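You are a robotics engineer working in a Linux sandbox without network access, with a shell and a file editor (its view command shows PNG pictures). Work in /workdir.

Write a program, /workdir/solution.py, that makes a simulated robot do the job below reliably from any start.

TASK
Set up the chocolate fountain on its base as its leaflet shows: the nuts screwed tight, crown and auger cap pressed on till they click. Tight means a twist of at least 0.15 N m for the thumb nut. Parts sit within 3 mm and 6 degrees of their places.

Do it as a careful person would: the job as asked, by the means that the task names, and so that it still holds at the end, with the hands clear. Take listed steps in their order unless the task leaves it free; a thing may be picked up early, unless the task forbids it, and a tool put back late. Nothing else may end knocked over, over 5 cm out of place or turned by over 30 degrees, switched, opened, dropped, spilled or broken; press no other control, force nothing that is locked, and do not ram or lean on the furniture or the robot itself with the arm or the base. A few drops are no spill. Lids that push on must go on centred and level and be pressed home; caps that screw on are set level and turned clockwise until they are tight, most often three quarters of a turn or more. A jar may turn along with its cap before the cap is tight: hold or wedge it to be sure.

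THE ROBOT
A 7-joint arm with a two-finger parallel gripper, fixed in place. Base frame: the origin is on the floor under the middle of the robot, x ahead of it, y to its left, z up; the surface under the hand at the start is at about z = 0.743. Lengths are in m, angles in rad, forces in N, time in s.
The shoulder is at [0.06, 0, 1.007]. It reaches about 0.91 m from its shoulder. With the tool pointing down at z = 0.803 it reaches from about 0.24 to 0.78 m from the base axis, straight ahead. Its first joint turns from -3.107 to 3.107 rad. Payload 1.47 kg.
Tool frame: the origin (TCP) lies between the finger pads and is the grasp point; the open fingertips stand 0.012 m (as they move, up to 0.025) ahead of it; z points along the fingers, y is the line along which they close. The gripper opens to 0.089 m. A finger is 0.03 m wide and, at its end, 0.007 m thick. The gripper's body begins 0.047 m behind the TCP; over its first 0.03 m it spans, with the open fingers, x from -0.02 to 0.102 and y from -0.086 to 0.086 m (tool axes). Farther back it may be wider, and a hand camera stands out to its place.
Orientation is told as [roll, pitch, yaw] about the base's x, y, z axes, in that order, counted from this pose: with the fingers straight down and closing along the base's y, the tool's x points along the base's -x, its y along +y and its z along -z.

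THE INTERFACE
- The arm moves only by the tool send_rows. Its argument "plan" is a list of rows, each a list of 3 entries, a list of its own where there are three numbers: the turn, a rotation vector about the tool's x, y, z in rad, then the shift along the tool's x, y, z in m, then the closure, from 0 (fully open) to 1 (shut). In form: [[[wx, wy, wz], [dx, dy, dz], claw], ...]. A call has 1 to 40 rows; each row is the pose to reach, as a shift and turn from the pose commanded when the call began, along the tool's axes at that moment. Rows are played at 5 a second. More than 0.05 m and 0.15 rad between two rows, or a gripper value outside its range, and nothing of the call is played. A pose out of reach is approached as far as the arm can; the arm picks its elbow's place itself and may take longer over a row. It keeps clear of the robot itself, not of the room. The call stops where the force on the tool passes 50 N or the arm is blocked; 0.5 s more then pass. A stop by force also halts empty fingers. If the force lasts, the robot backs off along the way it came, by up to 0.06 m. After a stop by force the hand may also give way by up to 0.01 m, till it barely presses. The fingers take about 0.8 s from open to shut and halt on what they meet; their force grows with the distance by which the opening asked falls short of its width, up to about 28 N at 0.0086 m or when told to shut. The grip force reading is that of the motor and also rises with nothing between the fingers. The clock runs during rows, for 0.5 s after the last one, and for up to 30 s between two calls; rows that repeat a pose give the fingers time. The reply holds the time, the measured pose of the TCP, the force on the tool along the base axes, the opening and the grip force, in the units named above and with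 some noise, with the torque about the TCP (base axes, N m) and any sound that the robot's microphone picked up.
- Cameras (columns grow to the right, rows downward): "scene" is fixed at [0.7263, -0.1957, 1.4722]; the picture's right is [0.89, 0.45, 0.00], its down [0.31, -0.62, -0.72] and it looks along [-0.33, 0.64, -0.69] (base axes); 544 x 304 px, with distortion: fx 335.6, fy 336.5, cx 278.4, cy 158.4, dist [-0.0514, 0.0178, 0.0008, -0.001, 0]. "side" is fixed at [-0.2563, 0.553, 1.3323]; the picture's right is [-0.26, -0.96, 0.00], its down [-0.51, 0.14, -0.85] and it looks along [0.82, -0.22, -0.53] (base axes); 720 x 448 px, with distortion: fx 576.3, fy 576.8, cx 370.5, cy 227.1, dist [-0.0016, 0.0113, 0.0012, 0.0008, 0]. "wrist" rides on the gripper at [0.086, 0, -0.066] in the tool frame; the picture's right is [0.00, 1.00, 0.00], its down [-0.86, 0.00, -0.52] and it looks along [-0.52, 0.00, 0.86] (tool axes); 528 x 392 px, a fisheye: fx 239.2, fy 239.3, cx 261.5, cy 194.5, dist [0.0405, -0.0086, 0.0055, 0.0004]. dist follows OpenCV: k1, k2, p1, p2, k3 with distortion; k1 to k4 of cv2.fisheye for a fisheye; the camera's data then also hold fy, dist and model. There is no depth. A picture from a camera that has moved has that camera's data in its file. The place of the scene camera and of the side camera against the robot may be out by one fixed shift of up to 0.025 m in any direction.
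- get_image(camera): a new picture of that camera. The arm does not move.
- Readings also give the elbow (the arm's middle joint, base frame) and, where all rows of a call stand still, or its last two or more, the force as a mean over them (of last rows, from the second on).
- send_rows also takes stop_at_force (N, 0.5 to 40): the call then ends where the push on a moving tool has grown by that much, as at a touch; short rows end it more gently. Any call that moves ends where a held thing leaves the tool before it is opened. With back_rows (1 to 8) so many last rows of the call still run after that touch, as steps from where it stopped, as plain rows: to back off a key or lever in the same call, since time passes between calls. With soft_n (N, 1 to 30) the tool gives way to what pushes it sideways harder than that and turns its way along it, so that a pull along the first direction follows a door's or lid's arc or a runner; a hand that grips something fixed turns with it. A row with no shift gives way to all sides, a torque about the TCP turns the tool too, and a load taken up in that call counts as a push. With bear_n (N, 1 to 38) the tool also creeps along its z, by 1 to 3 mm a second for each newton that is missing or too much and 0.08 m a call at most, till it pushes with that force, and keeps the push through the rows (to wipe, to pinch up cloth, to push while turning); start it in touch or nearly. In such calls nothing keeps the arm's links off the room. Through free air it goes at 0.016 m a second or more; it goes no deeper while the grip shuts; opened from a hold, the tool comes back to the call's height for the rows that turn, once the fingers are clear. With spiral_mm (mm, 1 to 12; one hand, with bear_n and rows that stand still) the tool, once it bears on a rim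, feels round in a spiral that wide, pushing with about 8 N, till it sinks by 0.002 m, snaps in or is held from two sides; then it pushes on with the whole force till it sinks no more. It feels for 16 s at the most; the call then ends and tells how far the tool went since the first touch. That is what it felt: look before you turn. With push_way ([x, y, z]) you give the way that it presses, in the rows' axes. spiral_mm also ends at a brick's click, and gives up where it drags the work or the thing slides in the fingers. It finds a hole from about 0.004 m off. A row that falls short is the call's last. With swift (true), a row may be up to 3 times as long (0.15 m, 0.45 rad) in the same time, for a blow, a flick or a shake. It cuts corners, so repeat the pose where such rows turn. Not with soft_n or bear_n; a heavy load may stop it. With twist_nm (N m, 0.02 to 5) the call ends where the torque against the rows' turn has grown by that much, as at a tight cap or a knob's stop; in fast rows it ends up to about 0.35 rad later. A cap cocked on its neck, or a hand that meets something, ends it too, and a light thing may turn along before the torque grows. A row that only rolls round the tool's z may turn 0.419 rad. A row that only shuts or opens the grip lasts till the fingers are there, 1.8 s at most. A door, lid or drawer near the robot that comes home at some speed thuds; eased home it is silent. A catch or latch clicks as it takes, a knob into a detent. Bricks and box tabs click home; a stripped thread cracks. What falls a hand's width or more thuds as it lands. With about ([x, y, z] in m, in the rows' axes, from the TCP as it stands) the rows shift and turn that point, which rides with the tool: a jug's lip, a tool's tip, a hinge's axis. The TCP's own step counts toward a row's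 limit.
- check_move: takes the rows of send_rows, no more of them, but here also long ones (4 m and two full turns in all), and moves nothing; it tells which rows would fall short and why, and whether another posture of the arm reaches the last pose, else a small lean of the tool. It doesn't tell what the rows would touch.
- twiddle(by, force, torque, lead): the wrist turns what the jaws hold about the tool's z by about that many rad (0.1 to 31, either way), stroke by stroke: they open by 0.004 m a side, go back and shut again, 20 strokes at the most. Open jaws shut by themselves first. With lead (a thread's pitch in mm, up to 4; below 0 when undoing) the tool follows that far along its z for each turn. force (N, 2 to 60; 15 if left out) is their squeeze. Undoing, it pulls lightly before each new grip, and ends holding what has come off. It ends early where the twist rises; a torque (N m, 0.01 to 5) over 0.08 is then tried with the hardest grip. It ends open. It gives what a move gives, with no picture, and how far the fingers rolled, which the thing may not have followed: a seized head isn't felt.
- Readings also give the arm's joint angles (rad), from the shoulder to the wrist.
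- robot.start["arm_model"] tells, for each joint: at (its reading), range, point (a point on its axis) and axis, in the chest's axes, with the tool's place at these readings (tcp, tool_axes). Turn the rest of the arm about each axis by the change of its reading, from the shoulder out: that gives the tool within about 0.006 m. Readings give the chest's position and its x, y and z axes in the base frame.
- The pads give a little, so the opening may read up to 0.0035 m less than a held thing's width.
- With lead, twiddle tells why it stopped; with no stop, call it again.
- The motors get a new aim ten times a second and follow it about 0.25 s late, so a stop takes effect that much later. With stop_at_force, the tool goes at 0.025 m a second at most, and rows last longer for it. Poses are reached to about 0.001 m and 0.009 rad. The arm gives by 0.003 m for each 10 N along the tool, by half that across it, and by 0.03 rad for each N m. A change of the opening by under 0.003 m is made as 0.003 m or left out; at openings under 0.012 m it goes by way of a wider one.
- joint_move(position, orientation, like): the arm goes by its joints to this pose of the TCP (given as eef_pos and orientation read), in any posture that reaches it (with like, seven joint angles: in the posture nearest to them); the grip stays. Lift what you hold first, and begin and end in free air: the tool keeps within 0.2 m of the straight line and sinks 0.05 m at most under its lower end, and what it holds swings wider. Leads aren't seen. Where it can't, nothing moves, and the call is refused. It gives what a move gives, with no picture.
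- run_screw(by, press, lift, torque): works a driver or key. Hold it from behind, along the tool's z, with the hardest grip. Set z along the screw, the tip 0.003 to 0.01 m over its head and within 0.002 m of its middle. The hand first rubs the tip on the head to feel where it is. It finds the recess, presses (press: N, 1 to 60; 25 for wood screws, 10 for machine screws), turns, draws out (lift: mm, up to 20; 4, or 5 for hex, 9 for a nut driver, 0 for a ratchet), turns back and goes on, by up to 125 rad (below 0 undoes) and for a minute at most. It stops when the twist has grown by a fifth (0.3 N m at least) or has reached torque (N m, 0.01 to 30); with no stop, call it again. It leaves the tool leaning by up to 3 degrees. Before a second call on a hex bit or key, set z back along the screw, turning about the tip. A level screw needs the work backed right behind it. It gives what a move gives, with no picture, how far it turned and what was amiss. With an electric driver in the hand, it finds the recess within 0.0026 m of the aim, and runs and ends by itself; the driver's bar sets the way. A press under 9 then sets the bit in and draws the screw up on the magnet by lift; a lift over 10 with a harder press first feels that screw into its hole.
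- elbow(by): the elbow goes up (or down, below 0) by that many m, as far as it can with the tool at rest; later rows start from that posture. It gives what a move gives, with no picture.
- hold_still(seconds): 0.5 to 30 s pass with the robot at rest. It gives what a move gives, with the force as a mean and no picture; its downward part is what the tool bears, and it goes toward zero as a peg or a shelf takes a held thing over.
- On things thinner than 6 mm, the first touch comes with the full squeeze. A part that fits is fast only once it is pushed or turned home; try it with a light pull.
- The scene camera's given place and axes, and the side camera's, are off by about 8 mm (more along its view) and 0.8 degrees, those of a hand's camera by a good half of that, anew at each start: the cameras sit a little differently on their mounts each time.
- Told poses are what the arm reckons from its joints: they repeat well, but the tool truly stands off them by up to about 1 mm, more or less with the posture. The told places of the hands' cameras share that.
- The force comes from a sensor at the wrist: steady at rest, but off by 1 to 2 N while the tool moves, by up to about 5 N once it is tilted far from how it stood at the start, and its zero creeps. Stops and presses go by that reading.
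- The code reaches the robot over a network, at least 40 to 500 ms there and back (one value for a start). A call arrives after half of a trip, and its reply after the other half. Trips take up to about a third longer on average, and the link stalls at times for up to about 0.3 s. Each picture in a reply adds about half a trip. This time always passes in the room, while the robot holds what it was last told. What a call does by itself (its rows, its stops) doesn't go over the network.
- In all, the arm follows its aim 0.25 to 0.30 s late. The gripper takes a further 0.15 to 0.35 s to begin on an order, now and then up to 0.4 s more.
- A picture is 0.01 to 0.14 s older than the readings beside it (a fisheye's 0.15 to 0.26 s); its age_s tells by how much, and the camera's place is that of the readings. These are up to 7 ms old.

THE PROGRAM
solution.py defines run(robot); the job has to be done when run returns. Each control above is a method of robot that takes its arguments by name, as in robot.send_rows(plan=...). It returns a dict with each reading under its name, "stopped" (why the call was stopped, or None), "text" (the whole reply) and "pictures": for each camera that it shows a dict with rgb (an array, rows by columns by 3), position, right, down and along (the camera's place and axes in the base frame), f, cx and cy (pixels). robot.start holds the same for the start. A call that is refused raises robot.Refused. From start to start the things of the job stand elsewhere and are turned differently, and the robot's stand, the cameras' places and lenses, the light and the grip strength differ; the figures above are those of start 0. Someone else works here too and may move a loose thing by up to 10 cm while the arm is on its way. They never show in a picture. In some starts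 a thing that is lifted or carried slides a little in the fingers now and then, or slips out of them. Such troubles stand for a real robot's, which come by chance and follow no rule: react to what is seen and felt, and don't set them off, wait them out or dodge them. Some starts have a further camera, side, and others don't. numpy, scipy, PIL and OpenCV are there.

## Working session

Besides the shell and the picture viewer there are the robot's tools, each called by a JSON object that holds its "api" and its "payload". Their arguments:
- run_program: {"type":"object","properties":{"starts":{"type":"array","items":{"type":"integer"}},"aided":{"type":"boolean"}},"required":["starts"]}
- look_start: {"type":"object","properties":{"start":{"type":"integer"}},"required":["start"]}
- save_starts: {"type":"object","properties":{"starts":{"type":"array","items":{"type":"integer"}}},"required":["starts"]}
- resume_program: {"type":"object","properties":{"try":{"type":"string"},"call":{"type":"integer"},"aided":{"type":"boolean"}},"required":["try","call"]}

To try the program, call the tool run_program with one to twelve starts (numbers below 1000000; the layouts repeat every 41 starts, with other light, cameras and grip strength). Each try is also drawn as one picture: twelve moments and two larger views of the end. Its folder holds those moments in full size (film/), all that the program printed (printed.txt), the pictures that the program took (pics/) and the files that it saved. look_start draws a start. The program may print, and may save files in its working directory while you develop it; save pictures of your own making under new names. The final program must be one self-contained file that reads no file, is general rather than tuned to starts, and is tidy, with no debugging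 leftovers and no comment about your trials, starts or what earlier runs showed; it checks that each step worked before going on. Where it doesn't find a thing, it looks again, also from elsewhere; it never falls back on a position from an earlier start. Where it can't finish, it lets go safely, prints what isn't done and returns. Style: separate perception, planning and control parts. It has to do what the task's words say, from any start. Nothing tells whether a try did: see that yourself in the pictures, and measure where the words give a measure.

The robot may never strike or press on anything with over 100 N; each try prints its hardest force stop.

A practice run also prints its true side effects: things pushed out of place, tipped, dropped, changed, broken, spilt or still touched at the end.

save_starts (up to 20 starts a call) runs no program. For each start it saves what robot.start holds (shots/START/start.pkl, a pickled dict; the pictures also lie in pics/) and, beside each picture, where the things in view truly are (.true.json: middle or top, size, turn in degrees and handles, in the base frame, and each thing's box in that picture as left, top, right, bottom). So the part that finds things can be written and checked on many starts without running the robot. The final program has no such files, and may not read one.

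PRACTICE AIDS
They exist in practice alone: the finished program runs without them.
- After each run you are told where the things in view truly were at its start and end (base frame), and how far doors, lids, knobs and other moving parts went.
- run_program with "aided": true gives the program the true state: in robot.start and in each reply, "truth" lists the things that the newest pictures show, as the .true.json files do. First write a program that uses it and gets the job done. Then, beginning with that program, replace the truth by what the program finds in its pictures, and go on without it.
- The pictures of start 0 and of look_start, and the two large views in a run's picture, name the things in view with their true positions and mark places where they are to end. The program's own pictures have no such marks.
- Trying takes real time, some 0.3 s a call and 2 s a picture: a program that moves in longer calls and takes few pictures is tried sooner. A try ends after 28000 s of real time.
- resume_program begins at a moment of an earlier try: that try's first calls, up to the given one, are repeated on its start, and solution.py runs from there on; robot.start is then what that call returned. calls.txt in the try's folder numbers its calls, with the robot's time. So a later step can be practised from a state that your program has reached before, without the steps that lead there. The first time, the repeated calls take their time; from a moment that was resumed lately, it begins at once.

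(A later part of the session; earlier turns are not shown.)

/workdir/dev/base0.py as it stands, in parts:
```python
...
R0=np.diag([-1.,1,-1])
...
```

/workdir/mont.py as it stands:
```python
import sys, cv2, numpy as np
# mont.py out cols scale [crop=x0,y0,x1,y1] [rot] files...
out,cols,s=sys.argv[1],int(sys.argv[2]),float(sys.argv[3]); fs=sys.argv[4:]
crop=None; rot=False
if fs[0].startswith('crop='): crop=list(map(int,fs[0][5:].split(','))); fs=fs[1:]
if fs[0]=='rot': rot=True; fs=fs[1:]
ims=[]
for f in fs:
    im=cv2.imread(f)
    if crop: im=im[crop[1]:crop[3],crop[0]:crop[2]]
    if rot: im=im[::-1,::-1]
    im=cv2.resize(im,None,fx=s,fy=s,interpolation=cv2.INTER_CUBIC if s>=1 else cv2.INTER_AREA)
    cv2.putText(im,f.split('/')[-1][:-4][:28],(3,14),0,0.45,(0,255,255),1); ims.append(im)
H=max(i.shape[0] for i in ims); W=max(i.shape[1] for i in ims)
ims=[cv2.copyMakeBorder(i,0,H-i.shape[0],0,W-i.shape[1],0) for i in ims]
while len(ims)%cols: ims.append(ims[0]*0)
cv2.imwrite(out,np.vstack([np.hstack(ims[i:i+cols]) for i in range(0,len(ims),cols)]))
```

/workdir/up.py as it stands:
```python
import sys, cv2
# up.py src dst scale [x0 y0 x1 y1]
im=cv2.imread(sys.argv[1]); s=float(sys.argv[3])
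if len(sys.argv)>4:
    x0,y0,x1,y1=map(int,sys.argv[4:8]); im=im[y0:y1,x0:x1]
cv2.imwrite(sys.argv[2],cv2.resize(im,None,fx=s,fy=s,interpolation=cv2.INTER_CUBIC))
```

View /workdir/tmp/a.png

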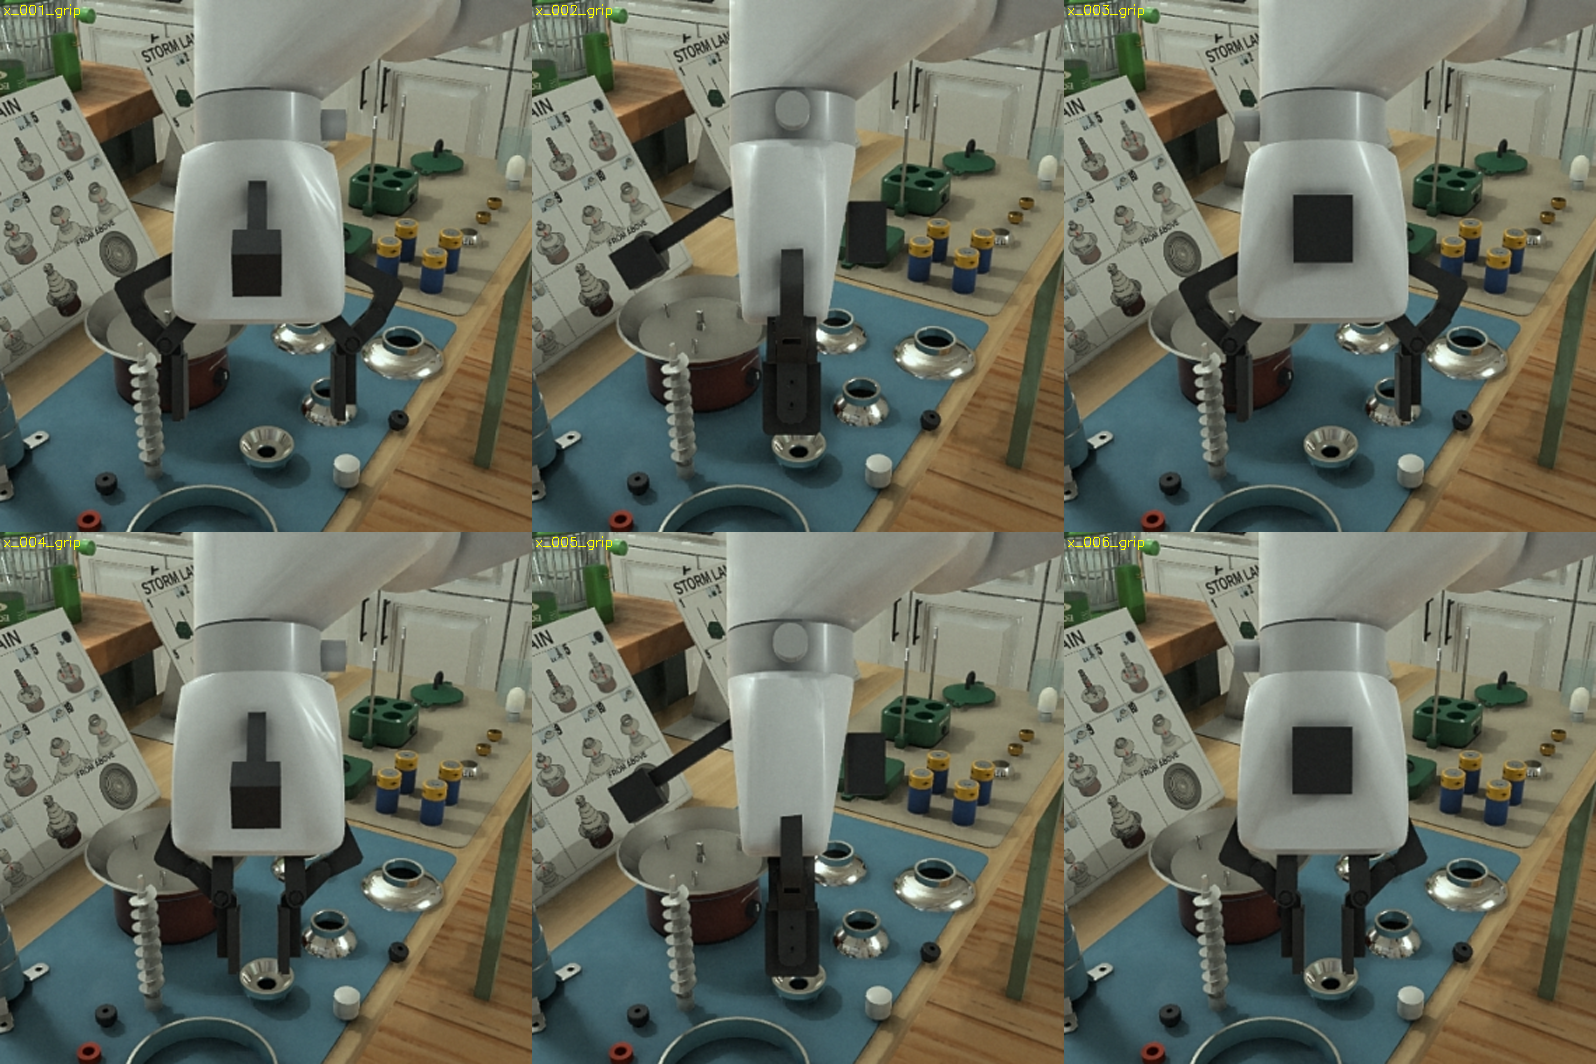

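View /workdir/tmp/b.png

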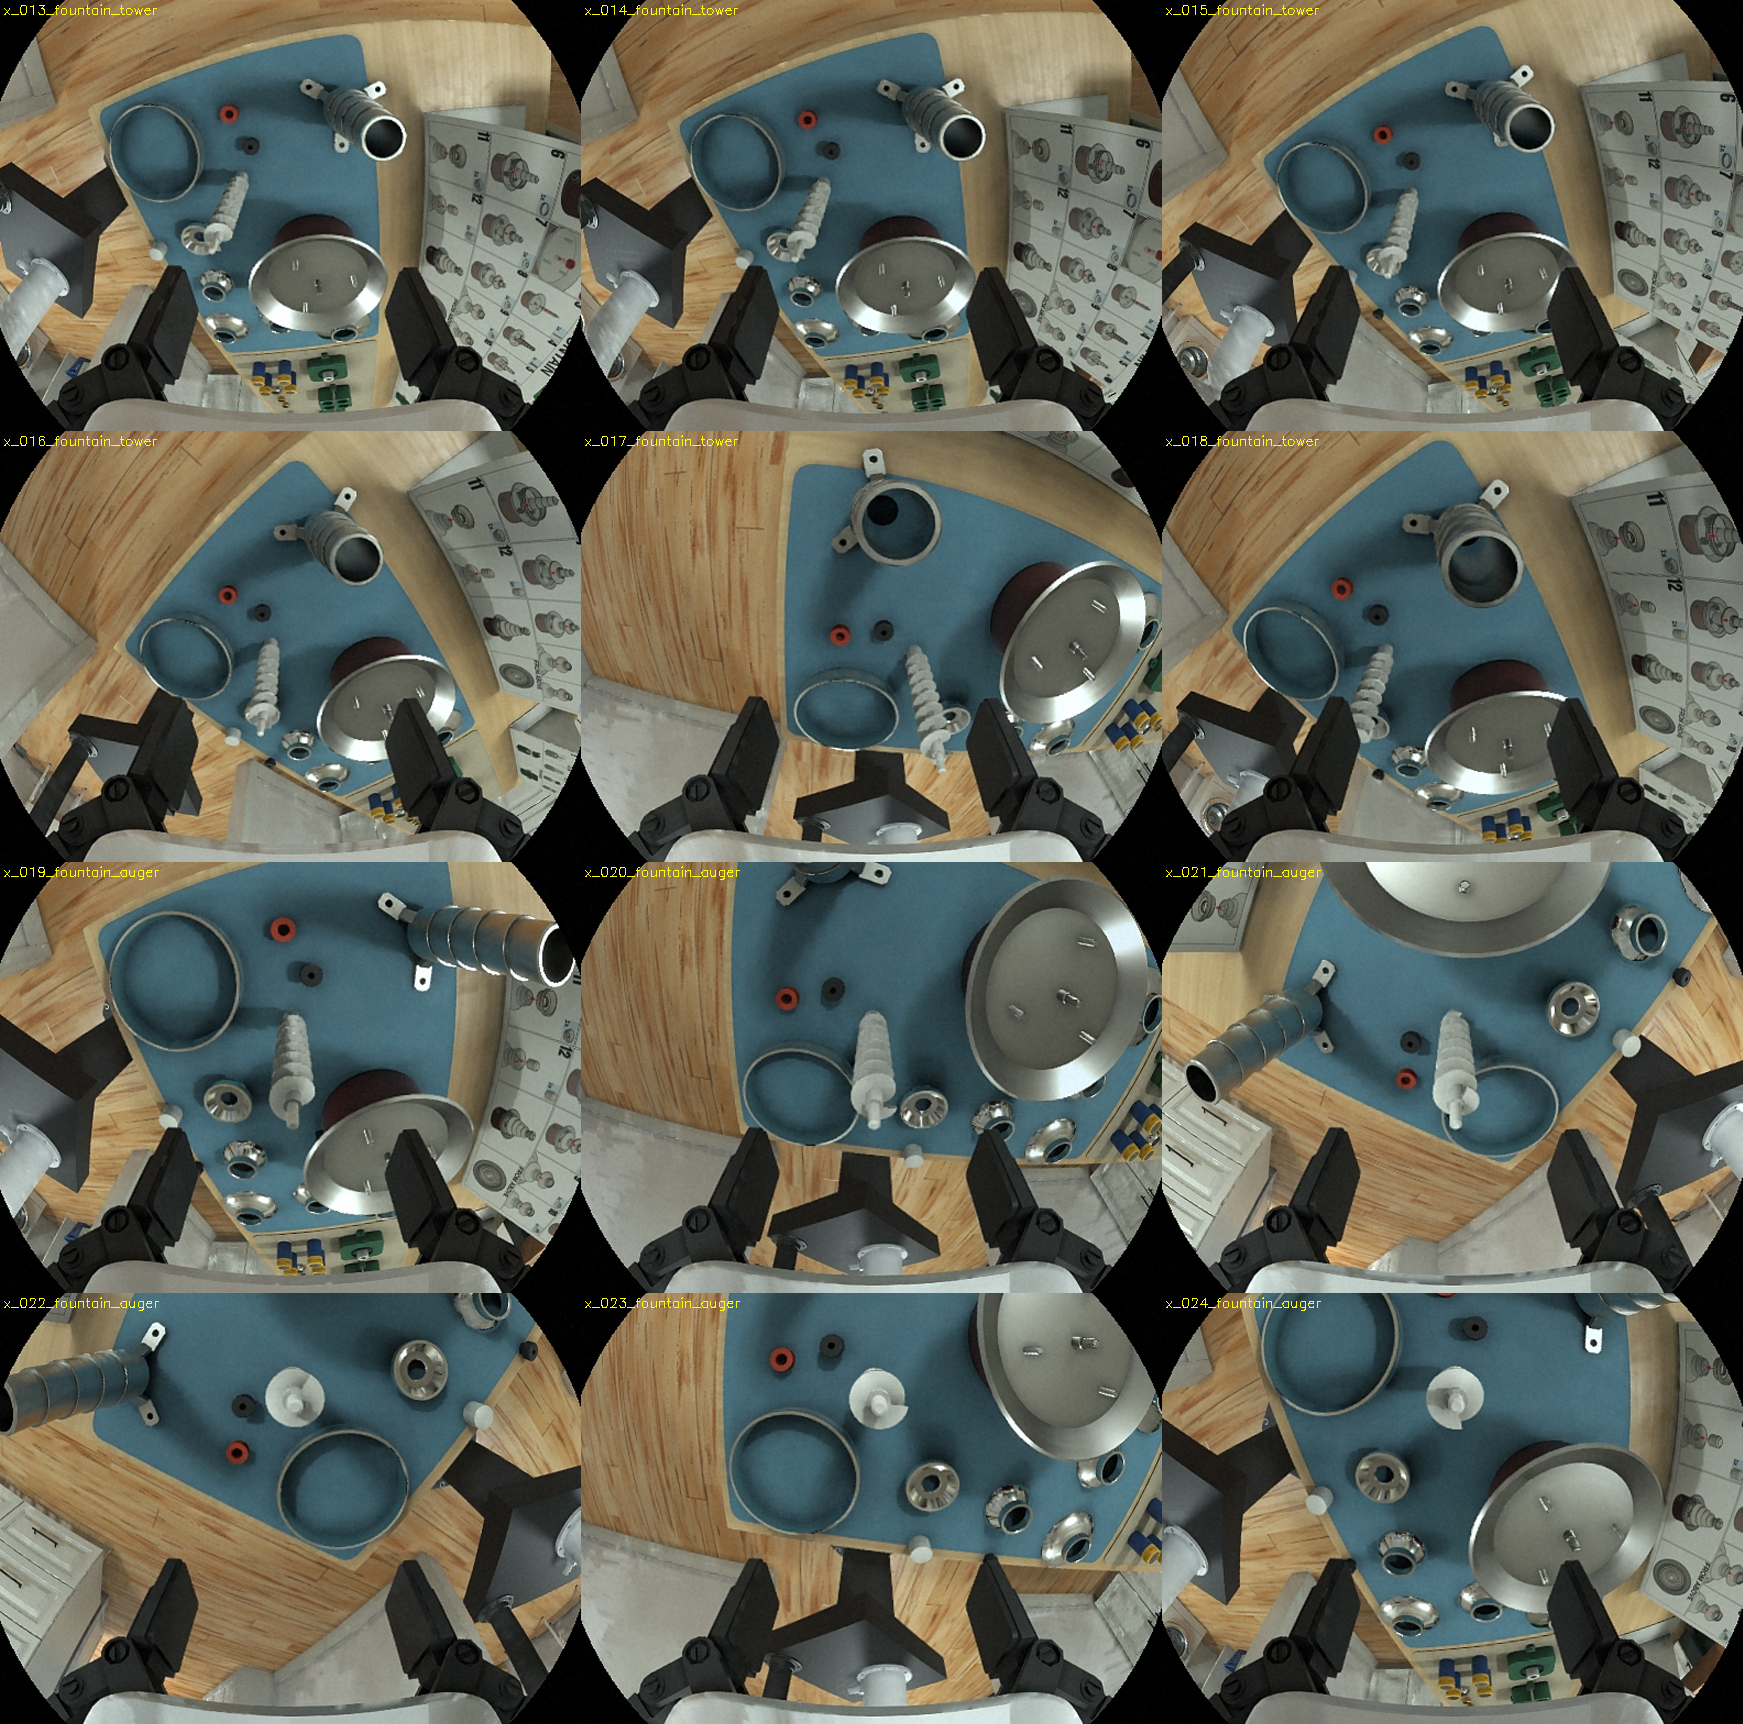

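View /workdir/tmp/c.png

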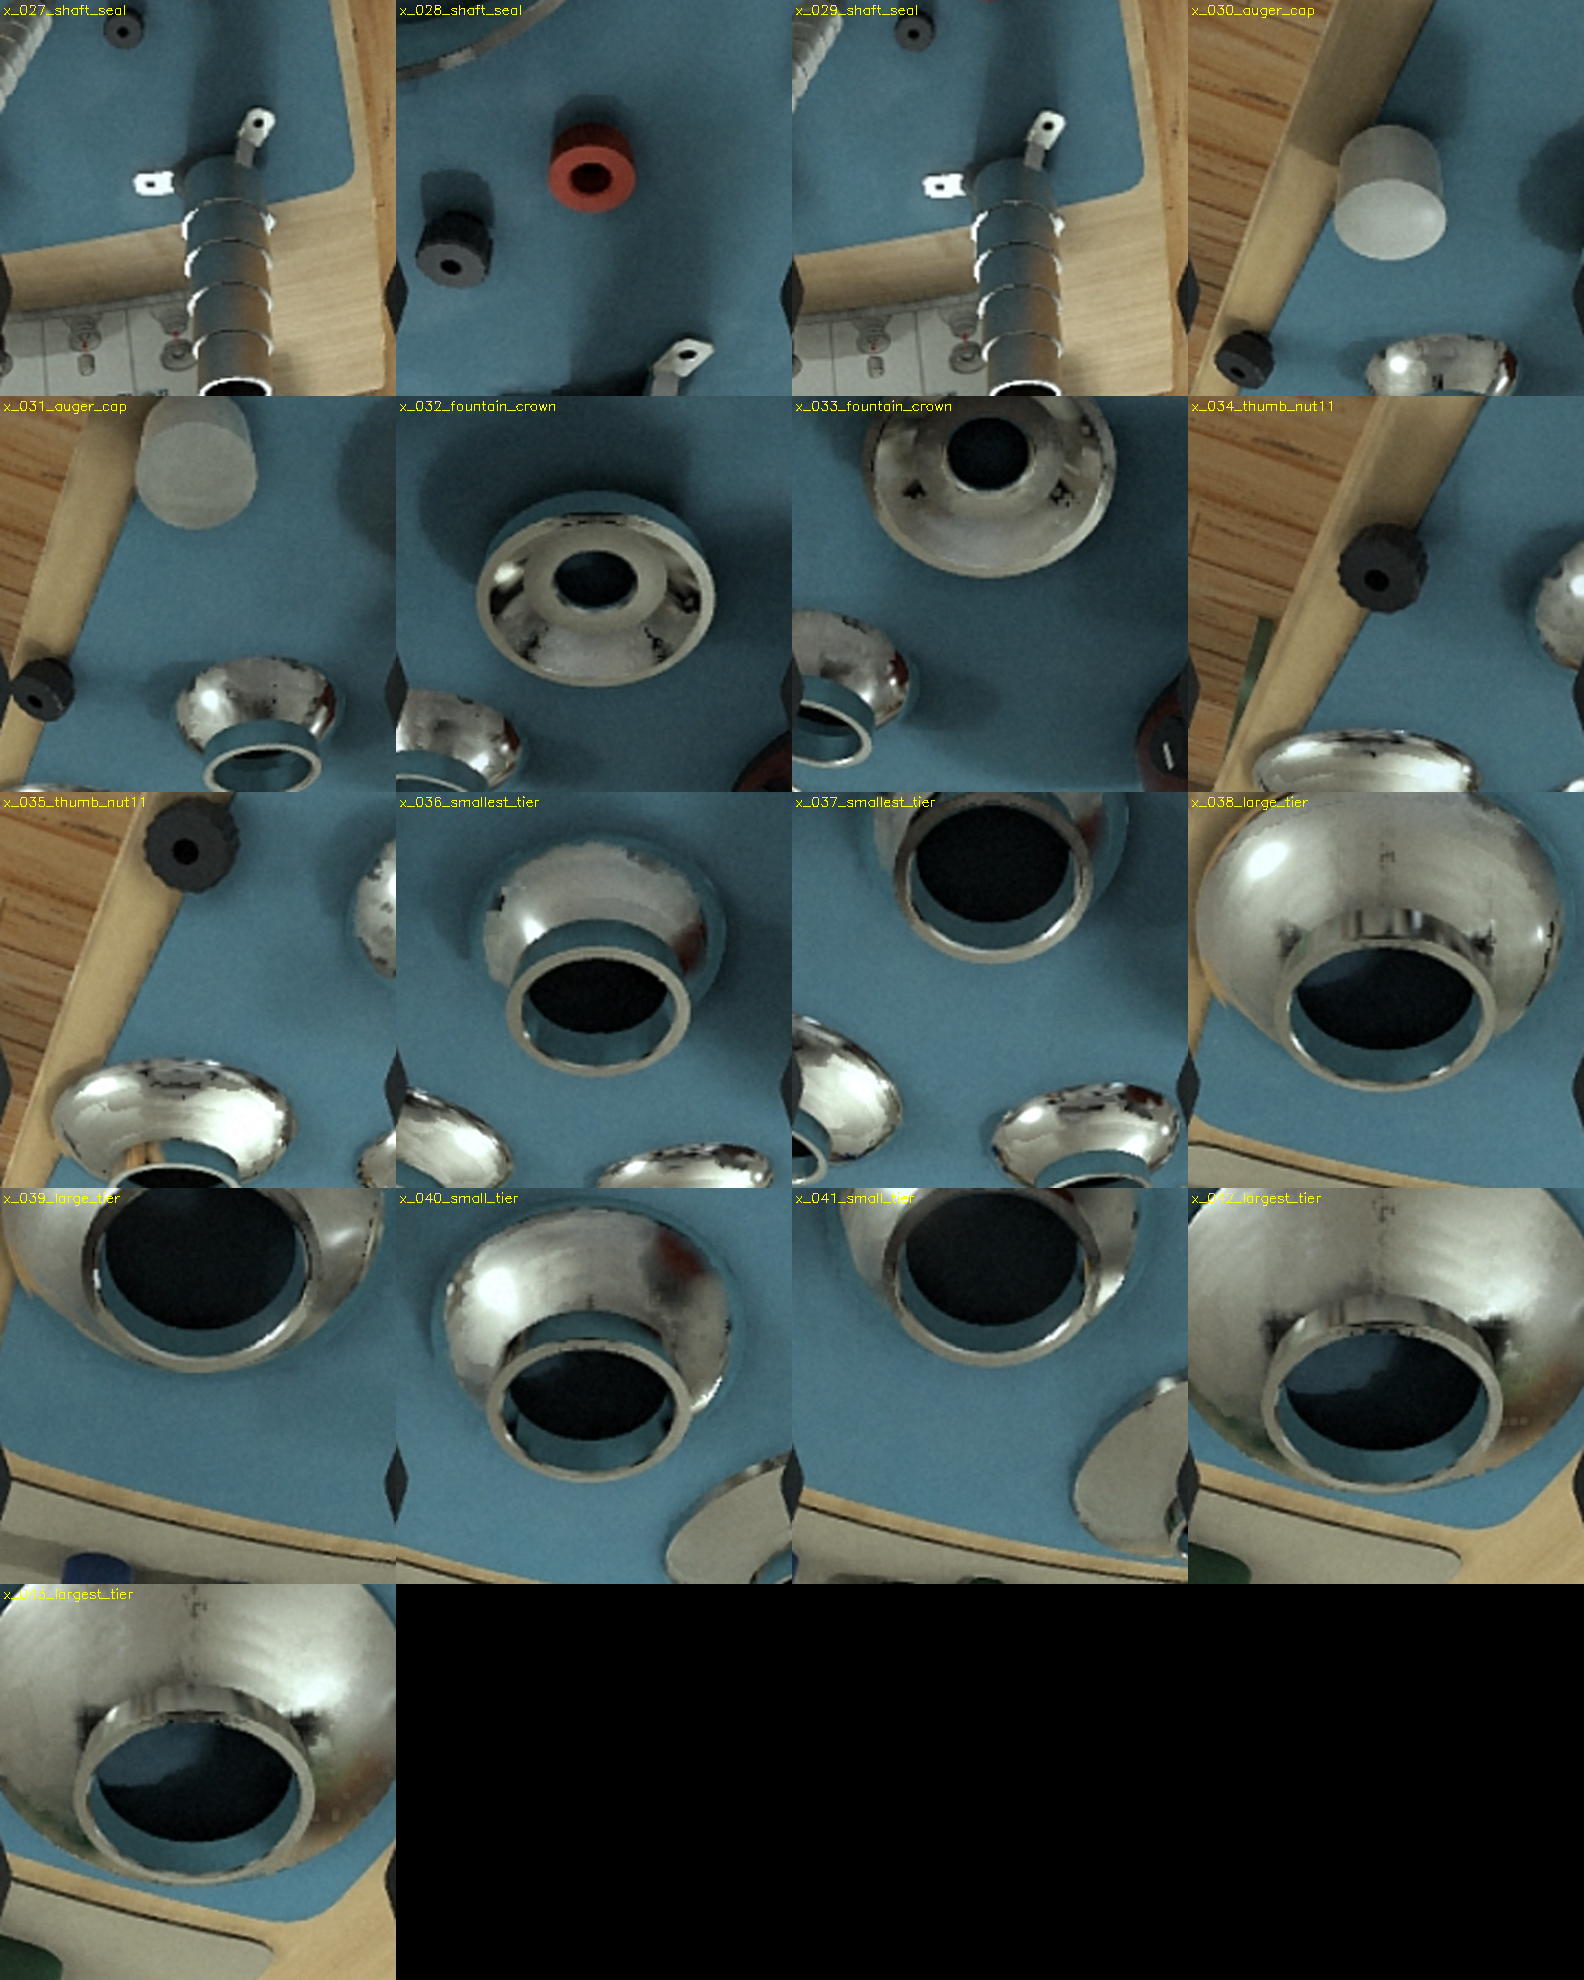

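```bash
cd /workdir
cat > dev/cam0.py <<'E'
import numpy as np, cv2, pickle
from scipy.spatial.transform import Rotation as Rot
from scipy.optimize import least_squares
class View:
    def __init__(s,pic,tag=''):
        s.tag=tag; s.rgb=pic['rgb']; s.p0=np.array(pic['position'],float)
        R=np.c_[pic['right'],pic['down'],pic['along']]; u,_,vt=np.linalg.svd(R); s.R0=u@vt
        s.f=np.array([pic['f'],pic['fy']]); s.c=np.array([pic['cx'],pic['cy']]); s.k=np.array(pic['dist'])
        s.set(np.zeros(6))
    def set(s,x):
        s.p=s.p0+s.R0@x[:3]; s.R=s.R0@Rot.from_rotvec(x[3:6]).as_matrix()
    def proj(s,P):
        q=(np.asarray(P)-s.p)@s.R; r=np.hypot(q[...,0],q[...,1])+1e-12; t=np.arctan2(r,q[...,2]); t2=t*t; k=s.k
        d=t*(1+t2*(k[0]+t2*(k[1]+t2*(k[2]+t2*k[3]))))
        return q[...,:2]*(d/r)[...,None]*s.f+s.c
    def cray(s,uv):
        m=(np.asarray(uv,float)-s.c)/s.f; d=np.hypot(m[...,0],m[...,1])+1e-12; t=d.copy(); k=s.k
        for _ in range(8):
            t2=t*t; t=d/(1+t2*(k[0]+t2*(k[1]+t2*(k[2]+t2*k[3]))))
        return np.concatenate([m*(np.sin(t)/d)[...,None],np.cos(t)[...,None]],-1)
    def ray(s,uv): return s.cray(uv)@s.R.T
    def onz(s,uv,z):
        r=s.ray(uv); return s.p+r*((z-s.p[2])/r[...,2])[...,None]
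    def sample(s,P,im=None):
        uv=s.proj(P).astype(np.float32)
        return cv2.remap(s.rgb if im is None else im,uv[...,0],uv[...,1],cv2.INTER_CUBIC)
    def ortho(s,c,z,half,res):
        g=np.arange(-half,half+res/2,res); X,Y=np.meshgrid(c[0]+g,c[1]-g)
        return s.sample(np.stack([X,Y,np.full_like(X,z)],-1))
def load(run):
    L=pickle.load(open(f'/workdir/runs/{run}/log.pkl','rb'))
    return [View(r['pictures']['wrist'],f'{i+1}_{tag}') for i,(tag,r,p,R) in enumerate(L) if 'wrist' in r['pictures']]
E
cat > dev/cal0.py <<'E'
import sys; sys.path.insert(0,'/workdir/dev')
from cam0 import *
def matches(V):
    sift=cv2.SIFT_create(contrastThreshold=0.015,enable_precise_upscale=True); F=[]
    for v in V:
        g=cv2.cvtColor(v.rgb,cv2.COLOR_RGB2GRAY); m=np.zeros_like(g); cv2.circle(m,(261,194),250,255,-1); m[345:]=0; m[235:,:190]=0; m[235:,340:]=0
        k,d=sift.detectAndCompute(g,m); F.append((v.cray(np.array([a.pt for a in k])),d))
    M=[]
    for i in range(len(V)):
        for j in range(i):
            b=V[i].p-V[j].p
            if not 0.03<np.linalg.norm(b)<0.25: continue
            ms=[m for m,n in cv2.BFMatcher().knnMatch(F[i][1],F[j][1],k=2) if m.distance<0.7*n.distance]
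            if len(ms)<15: continue
            a=F[i][0][[m.queryIdx for m in ms]]; c=F[j][0][[m.trainIdx for m in ms]]
            M.append((i,j,a,c))
    return M
def res(V,M):
    o=[]
    for i,j,a,c in M:
        b=V[i].p-V[j].p; A=a@V[i].R.T; C=c@V[j].R.T
        n1=np.cross(b,A); n2=np.cross(b,C)
        o.append((n1*C).sum(1)/np.sqrt((n1**2).sum(1)+(n2**2).sum(1))*239)
    return o
def solve(V,M):
    def f(x):
        for v in V: v.set(x)
        return np.concatenate(res(V,M))
    x=np.zeros(6)
    for sc in (2,0.7,0.3): x=least_squares(f,x,loss='cauchy',f_scale=sc,x_scale=0.001).x
    r=f(x); return x,r
if __name__=='__main__':
    A=load('004_start0'); B=load('005_start0')[5:]
    for V in (A,B,B[:14],B[14:],A+B):
        M=matches(V); x,r=solve(V,M); print(len(V),len(M),len(r),np.round(x*1000,2),np.median(abs(r)))
    np.save('/workdir/tmp/x0.npy',x)
E
time python3 dev/cal0.py
```

```text
12 42 2539 [-0.42  1.14  1.04  3.34 -7.92 -9.7 ] 0.35899974911361116
32 139 5924 [ -1.22   7.59 -11.04   0.53  -5.27  -8.16] 0.3266437717370071
14 60 2660 [ -1.45   8.57 -12.97   0.23  -4.6   -8.3 ] 0.32372011432671066
18 49 2446 [ 1.04 -6.56 16.61  2.9  -5.11 -8.26] 0.32426797493976744
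44 248 10504 [-1.45  0.19  1.38  0.88 -4.69 -9.14] 0.3648628507728893
real	0m10.630s
user	0m17.333s
sys	0m0.731s
```

```bash
cd /workdir; R=runs/005_start0; python3 mont.py tmp/a.png 2 2.4 crop=90,200,440,392 $R/x_00[7-9]* $R/x_01[01]* $R/x_032*; python3 - <<'E'
import cv2,numpy as np
im=cv2.imread('/workdir/tmp/a.png'); cv2.imwrite('/workdir/tmp/a.png',(255*(im/255.)**0.6).astype(np.uint8))
E
sed -n 8,12p $R/printed.txt | cut -c1-200
```

```text
move [0.1302 0.45   1.0201] -> [0.1302, 0.45, 1.0201] [-0.002, -0.497, 2.874] None F [-0.1, 0.0, -0.1] T [0.0, 0.0, -0.01] w 0.0 23.0 j [0.717, -0.063, 0.449, 2.005, 0.539, 1.309, 1.258] [] 2.8 t 34.7
move [0.1302 0.45   1.0201] -> [0.1302, 0.45, 1.0201] [-0.002, -0.497, 2.874] None F [-0.2, -0.1, -0.1] T [0.02, -0.02, -0.02] w 0.022 0.0 j [0.717, -0.063, 0.449, 2.005, 0.539, 1.309, 1.258] [] 2.5 t
move [0.1302 0.45   1.0201] -> [0.1302, 0.45, 1.0201] [-0.002, -0.497, 2.874] None F [0.0, -0.3, 0.0] T [0.04, 0.0, -0.03] w 0.0448 0.1 j [0.717, -0.063, 0.449, 2.005, 0.539, 1.309, 1.258] [] 2.3 t 40
move [0.1302 0.45   1.0201] -> [0.1302, 0.45, 1.0201] [-0.002, -0.497, 2.874] None F [-0.1, -0.4, -0.1] T [0.05, -0.01, -0.03] w 0.0668 0.0 j [0.717, -0.063, 0.449, 2.005, 0.539, 1.309, 1.258] [] 2.4 
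move [0.1302 0.45   1.0201] -> [0.1302, 0.45, 1.0201] [-0.002, -0.497, 2.874] None F [0.1, -0.2, 0.0] T [0.03, 0.01, -0.02] w 0.0888 0.0 j [0.717, -0.063, 0.449, 2.005, 0.539, 1.309, 1.258] [] 2.2 t 4
```

View /workdir/tmp/a.png

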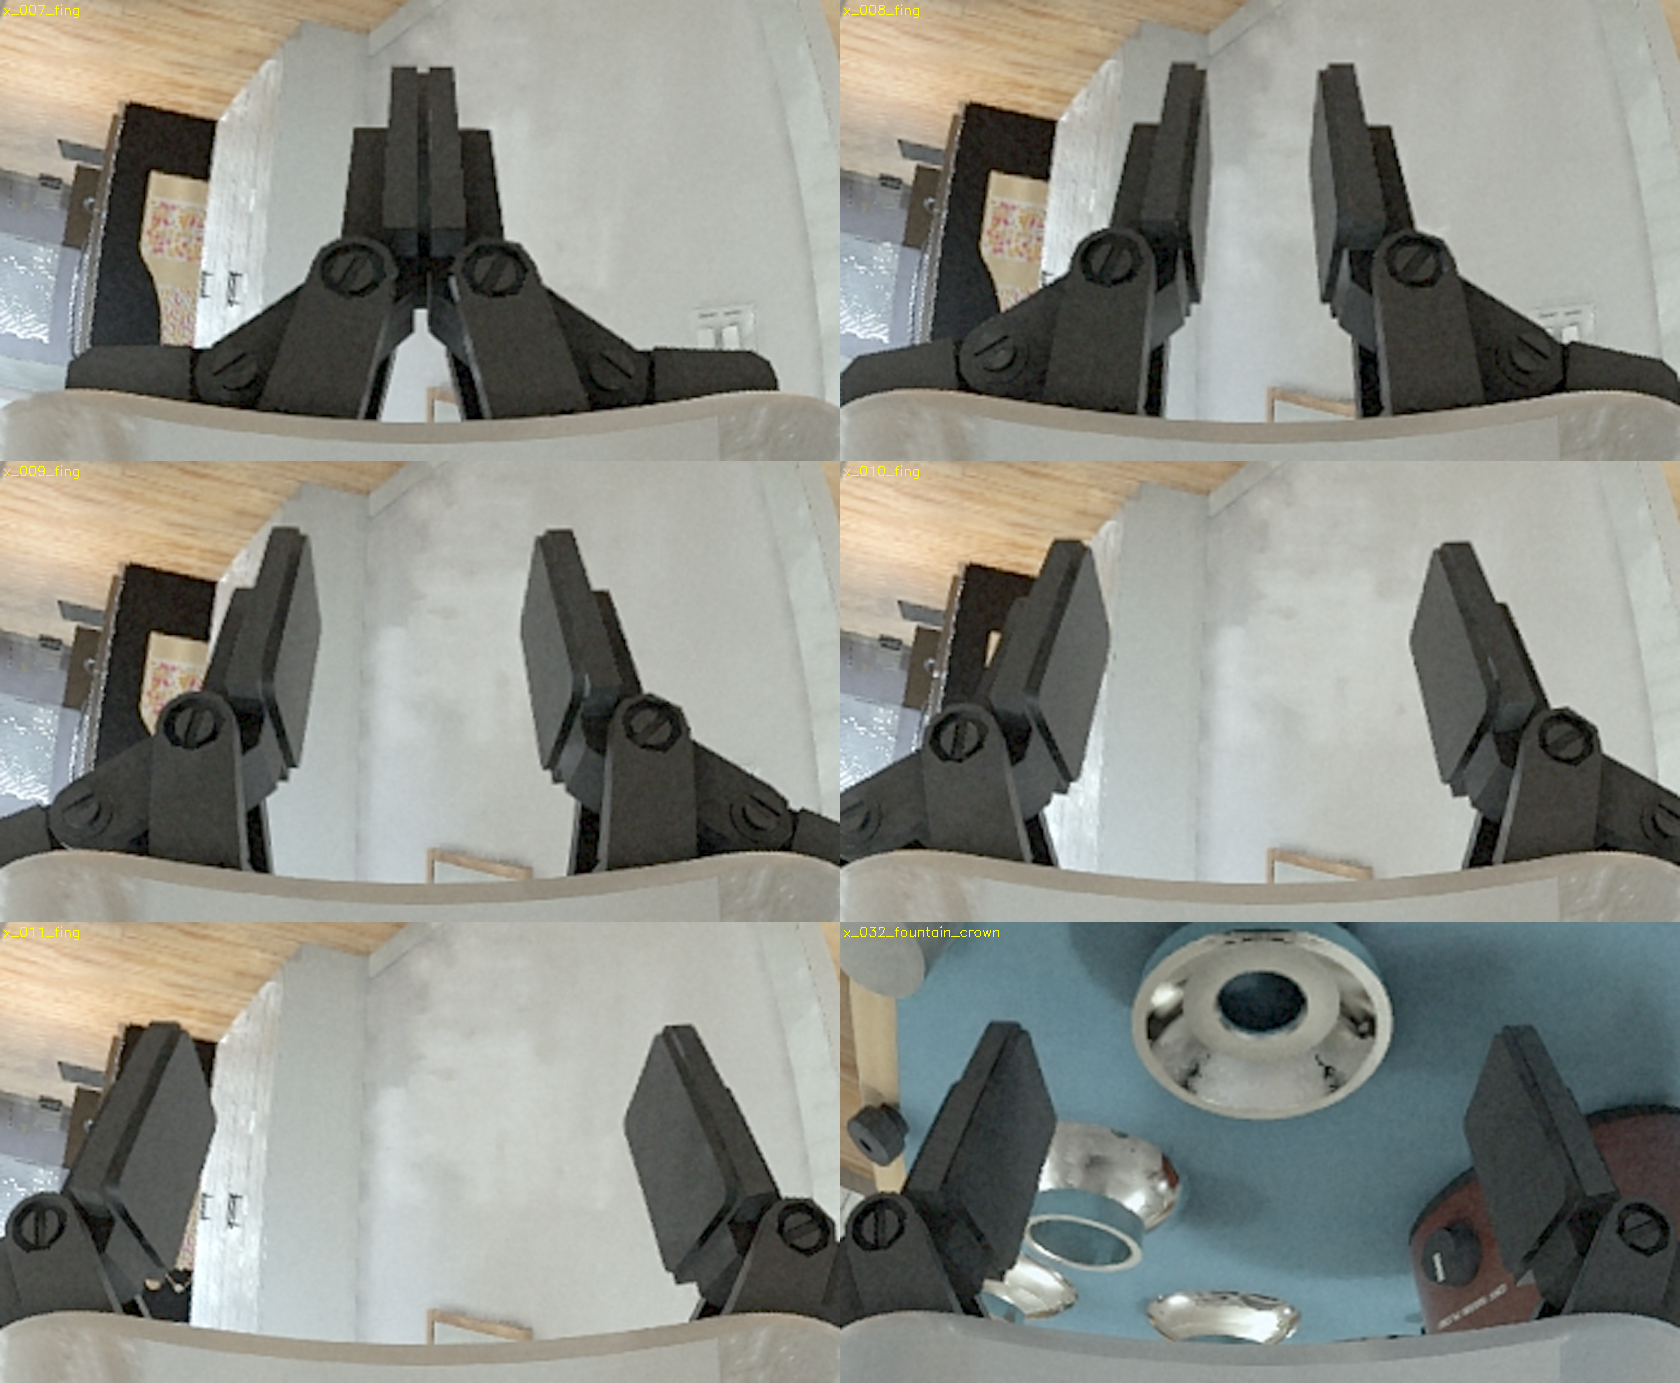

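```bash
cd /workdir; cat > dev/fing0.py <<'E'
import sys; sys.path.insert(0,'/workdir/dev')
from cam0 import *
from scipy.ndimage import gaussian_filter1d
R0=np.diag([-1.,1,-1])
def tipz(w):
    s=0.035465-(0.0889-w)/2
    return 0.0121+np.sqrt(0.055**2-s*s)-0.042039
def toolview(pic,p,R):
    v=View(pic); v.p0=R.T@(v.p0-p); v.R0=R.T@v.R0; v.set(np.zeros(6)); return v
def model(m,w):
    # m: pad half width, pad tip back, plate half width, plate thickness, tip corner back, palm x, palm z, pad face offset
    g=w/2+m[7]; t=tipz(w); P=[];T=[];N=[];K=[]
    def line(a,b,n,out,k):
        a=np.array(a);b=np.array(b)
        for u in np.linspace(0,1,n): P.append(a+(b-a)*u); T.append((b-a)/np.linalg.norm(b-a)); N.append(out); K.append(k)
    for s in (-1,1):
        if w>0.03:
            line([-0.010,s*g,t-m[1]],[0.010,s*g,t-m[1]],12,[0,-s,1],0)
            line([-m[0],s*g,t-0.006],[-m[0],s*g,t-0.034],14,[-1,-s,0],1)
        line([m[2],s*(g+m[3]),t-0.004],[m[2],s*(g+m[3]),t-0.012],8,[1,s,0],2)
        line([0.015,s*(g+0.0032),t-m[4]],[0.015,s*(g+0.0055),t-m[4]],3,[1,0,1],3)
    line([m[5],-0.016,m[6]],[m[5],0.016,m[6]],16,[0,0,1],4)
    return np.array(P),np.array(T),np.array(N,float),np.array(K)
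def find(v,P,T,N,K,reach):
    uv=v.proj(P); t=v.proj(P+1e-4*T)-uv; t/=np.linalg.norm(t,axis=1)[:,None]; n=np.c_[t[:,1],-t[:,0]]
    n*=np.sign(((v.proj(P+1e-4*N)-uv)*n).sum(1))[:,None]
    s=np.arange(-reach-2,reach+2.01,0.25); im=v.rgb.astype(np.float32)
    pr=0
    for k in (-0.7,0,0.7):
        q=(uv[:,None]+s[None,:,None]*n[:,None]+k*t[:,None]).astype(np.float32)
        pr=pr+cv2.remap(im,q[...,0],q[...,1],cv2.INTER_CUBIC)/3
    d=gaussian_filter1d(pr,2.5,axis=1,order=1)*4
    g=np.where((K==4)[:,None],np.linalg.norm(d,axis=2)/1.7,d.mean(2))
    g[:,:8]=-99; g[:,-8:]=-99
    i=np.clip(g.argmax(1),9,len(s)-10); r=np.arange(len(P)); a,b,c=g[r,i-1],g[r,i],g[r,i+1]
    off=s[i]+0.25*np.clip(0.5*(a-c)/(a-2*b+c-1e-9),-1,1)
    return uv+off[:,None]*n,n,(b>7)&(b>=a)&(b>=c)
m0=np.array([0.015,0.001,0.016,0.007,0.0,0.020,-0.047,0.0])
def fit(views,m,x=np.zeros(7),reaches=(12,12,6,3,2,2)):
    for reach in reaches:
        obs=[]
        for v,w in views:
            v.set(x); P,T,N,K=model(m,w); e,n,ok=find(v,P,T,N,K,reach); obs.append((v,w,P,e,n,ok,K))
        def f(x):
            o=[]
            for v,w,P,e,n,ok,K in obs:
                v.set(x); o.append((((v.proj(P)-e)*n).sum(1)+x[6]*(K<4))[ok])
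            return np.r_[np.concatenate(o),x[:3]/0.004*.2,x[3:6]/0.008*.2,x[6]]
        x=least_squares(f,x,loss='cauchy',f_scale=reach/8,x_scale=[1e-3]*6+[.3]).x
    return x,obs,f(x)
if __name__=='__main__':
    L=pickle.load(open('/workdir/runs/005_start0/log.pkl','rb'))
    S=[[(toolview(L[i][1]['pictures']['wrist'],L[i][2],L[i][3]),w) for i,w in [(6,0),(7,.022),(8,.0448),(9,.0668),(10,.0888),(27,.0888),(31,.0888)]]]
    for s in range(1,30):
        d=pickle.load(open(f'/workdir/shots/{s}/start.pkl','rb'))
        S.append([(toolview(d['pictures']['wrist'],np.array(d['eef_pos']),Rot.from_euler('xyz',d['orientation']).as_matrix()@R0),d['gripper_width'])])
    print(S[0][0][0].p0,S[0][0][0].R0, np.mean([s[0][0].p0 for s in S],0), np.mean([s[0][0].R0 for s in S],0))
    x,obs,r=fit(S[0],m0); print(np.round(x*1000,2),np.median(abs(r)))
    ims=[]
    for v,w,P,e,n,ok,K in obs[:6]:
        im=cv2.resize(v.rgb[200:,90:440,::-1],None,fx=2.4,fy=2.4,interpolation=cv2.INTER_CUBIC)
        for a,b,o in zip(v.proj(P),e,ok):
            cv2.circle(im,tuple(np.int32((a-[90,200]+.5)*2.4)),1,(0,0,255),-1)
            if o: cv2.circle(im,tuple(np.int32((b-[90,200]+.5)*2.4)),1,(0,255,0),-1)
        rr=((v.proj(P)-e)*n).sum(1); print(w,[np.round(np.median(rr[ok&(K==k)]),2) for k in range(5) if (ok&(K==k)).any()])
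        ims.append(im)
    cv2.imwrite('/workdir/tmp/a.png',np.vstack([np.hstack(ims[i:i+2]) for i in (2,4)]))
E
python3 dev/fing0.py
```

```text
[ 0.08559753  0.00035403 -0.06690752] [[ 6.16632287e-04 -8.56087931e-01 -5.16829832e-01]
 [ 9.99999510e-01  1.27967597e-04  9.81136225e-04]
 [-7.73801409e-04 -5.16830184e-01  8.56087590e-01]] [ 8.64189918e-02  7.04338841e-05 -6.68593976e-02] [[ 9.80616446e-05 -8.56023485e-01 -5.16934869e-01]
 [ 9.99998935e-01  1.57060685e-04 -7.09084414e-05]
 [ 1.42228733e-04 -5.16934988e-01  8.56023670e-01]]
[  -1.87    3.33    0.4    41.03   -5.64   -9.08 -103.74] 0.21305929122140443
0 [np.float64(1.85), np.float64(-0.14)]
0.022 [np.float64(0.14), np.float64(1.54), np.float64(-0.02)]
0.0448 [np.float64(0.21), np.float64(0.2), np.float64(-0.07), np.float64(1.6), np.float64(-0.0)]
0.0668 [np.float64(0.22), np.float64(-0.02), np.float64(0.15), np.float64(0.03)]
0.0888 [np.float64(0.18), np.float64(-0.41), np.float64(0.62), np.float64(0.04)]
0.0888 [np.float64(0.83), np.float64(-0.4), np.float64(-0.26), np.float64(-1.18)]
```

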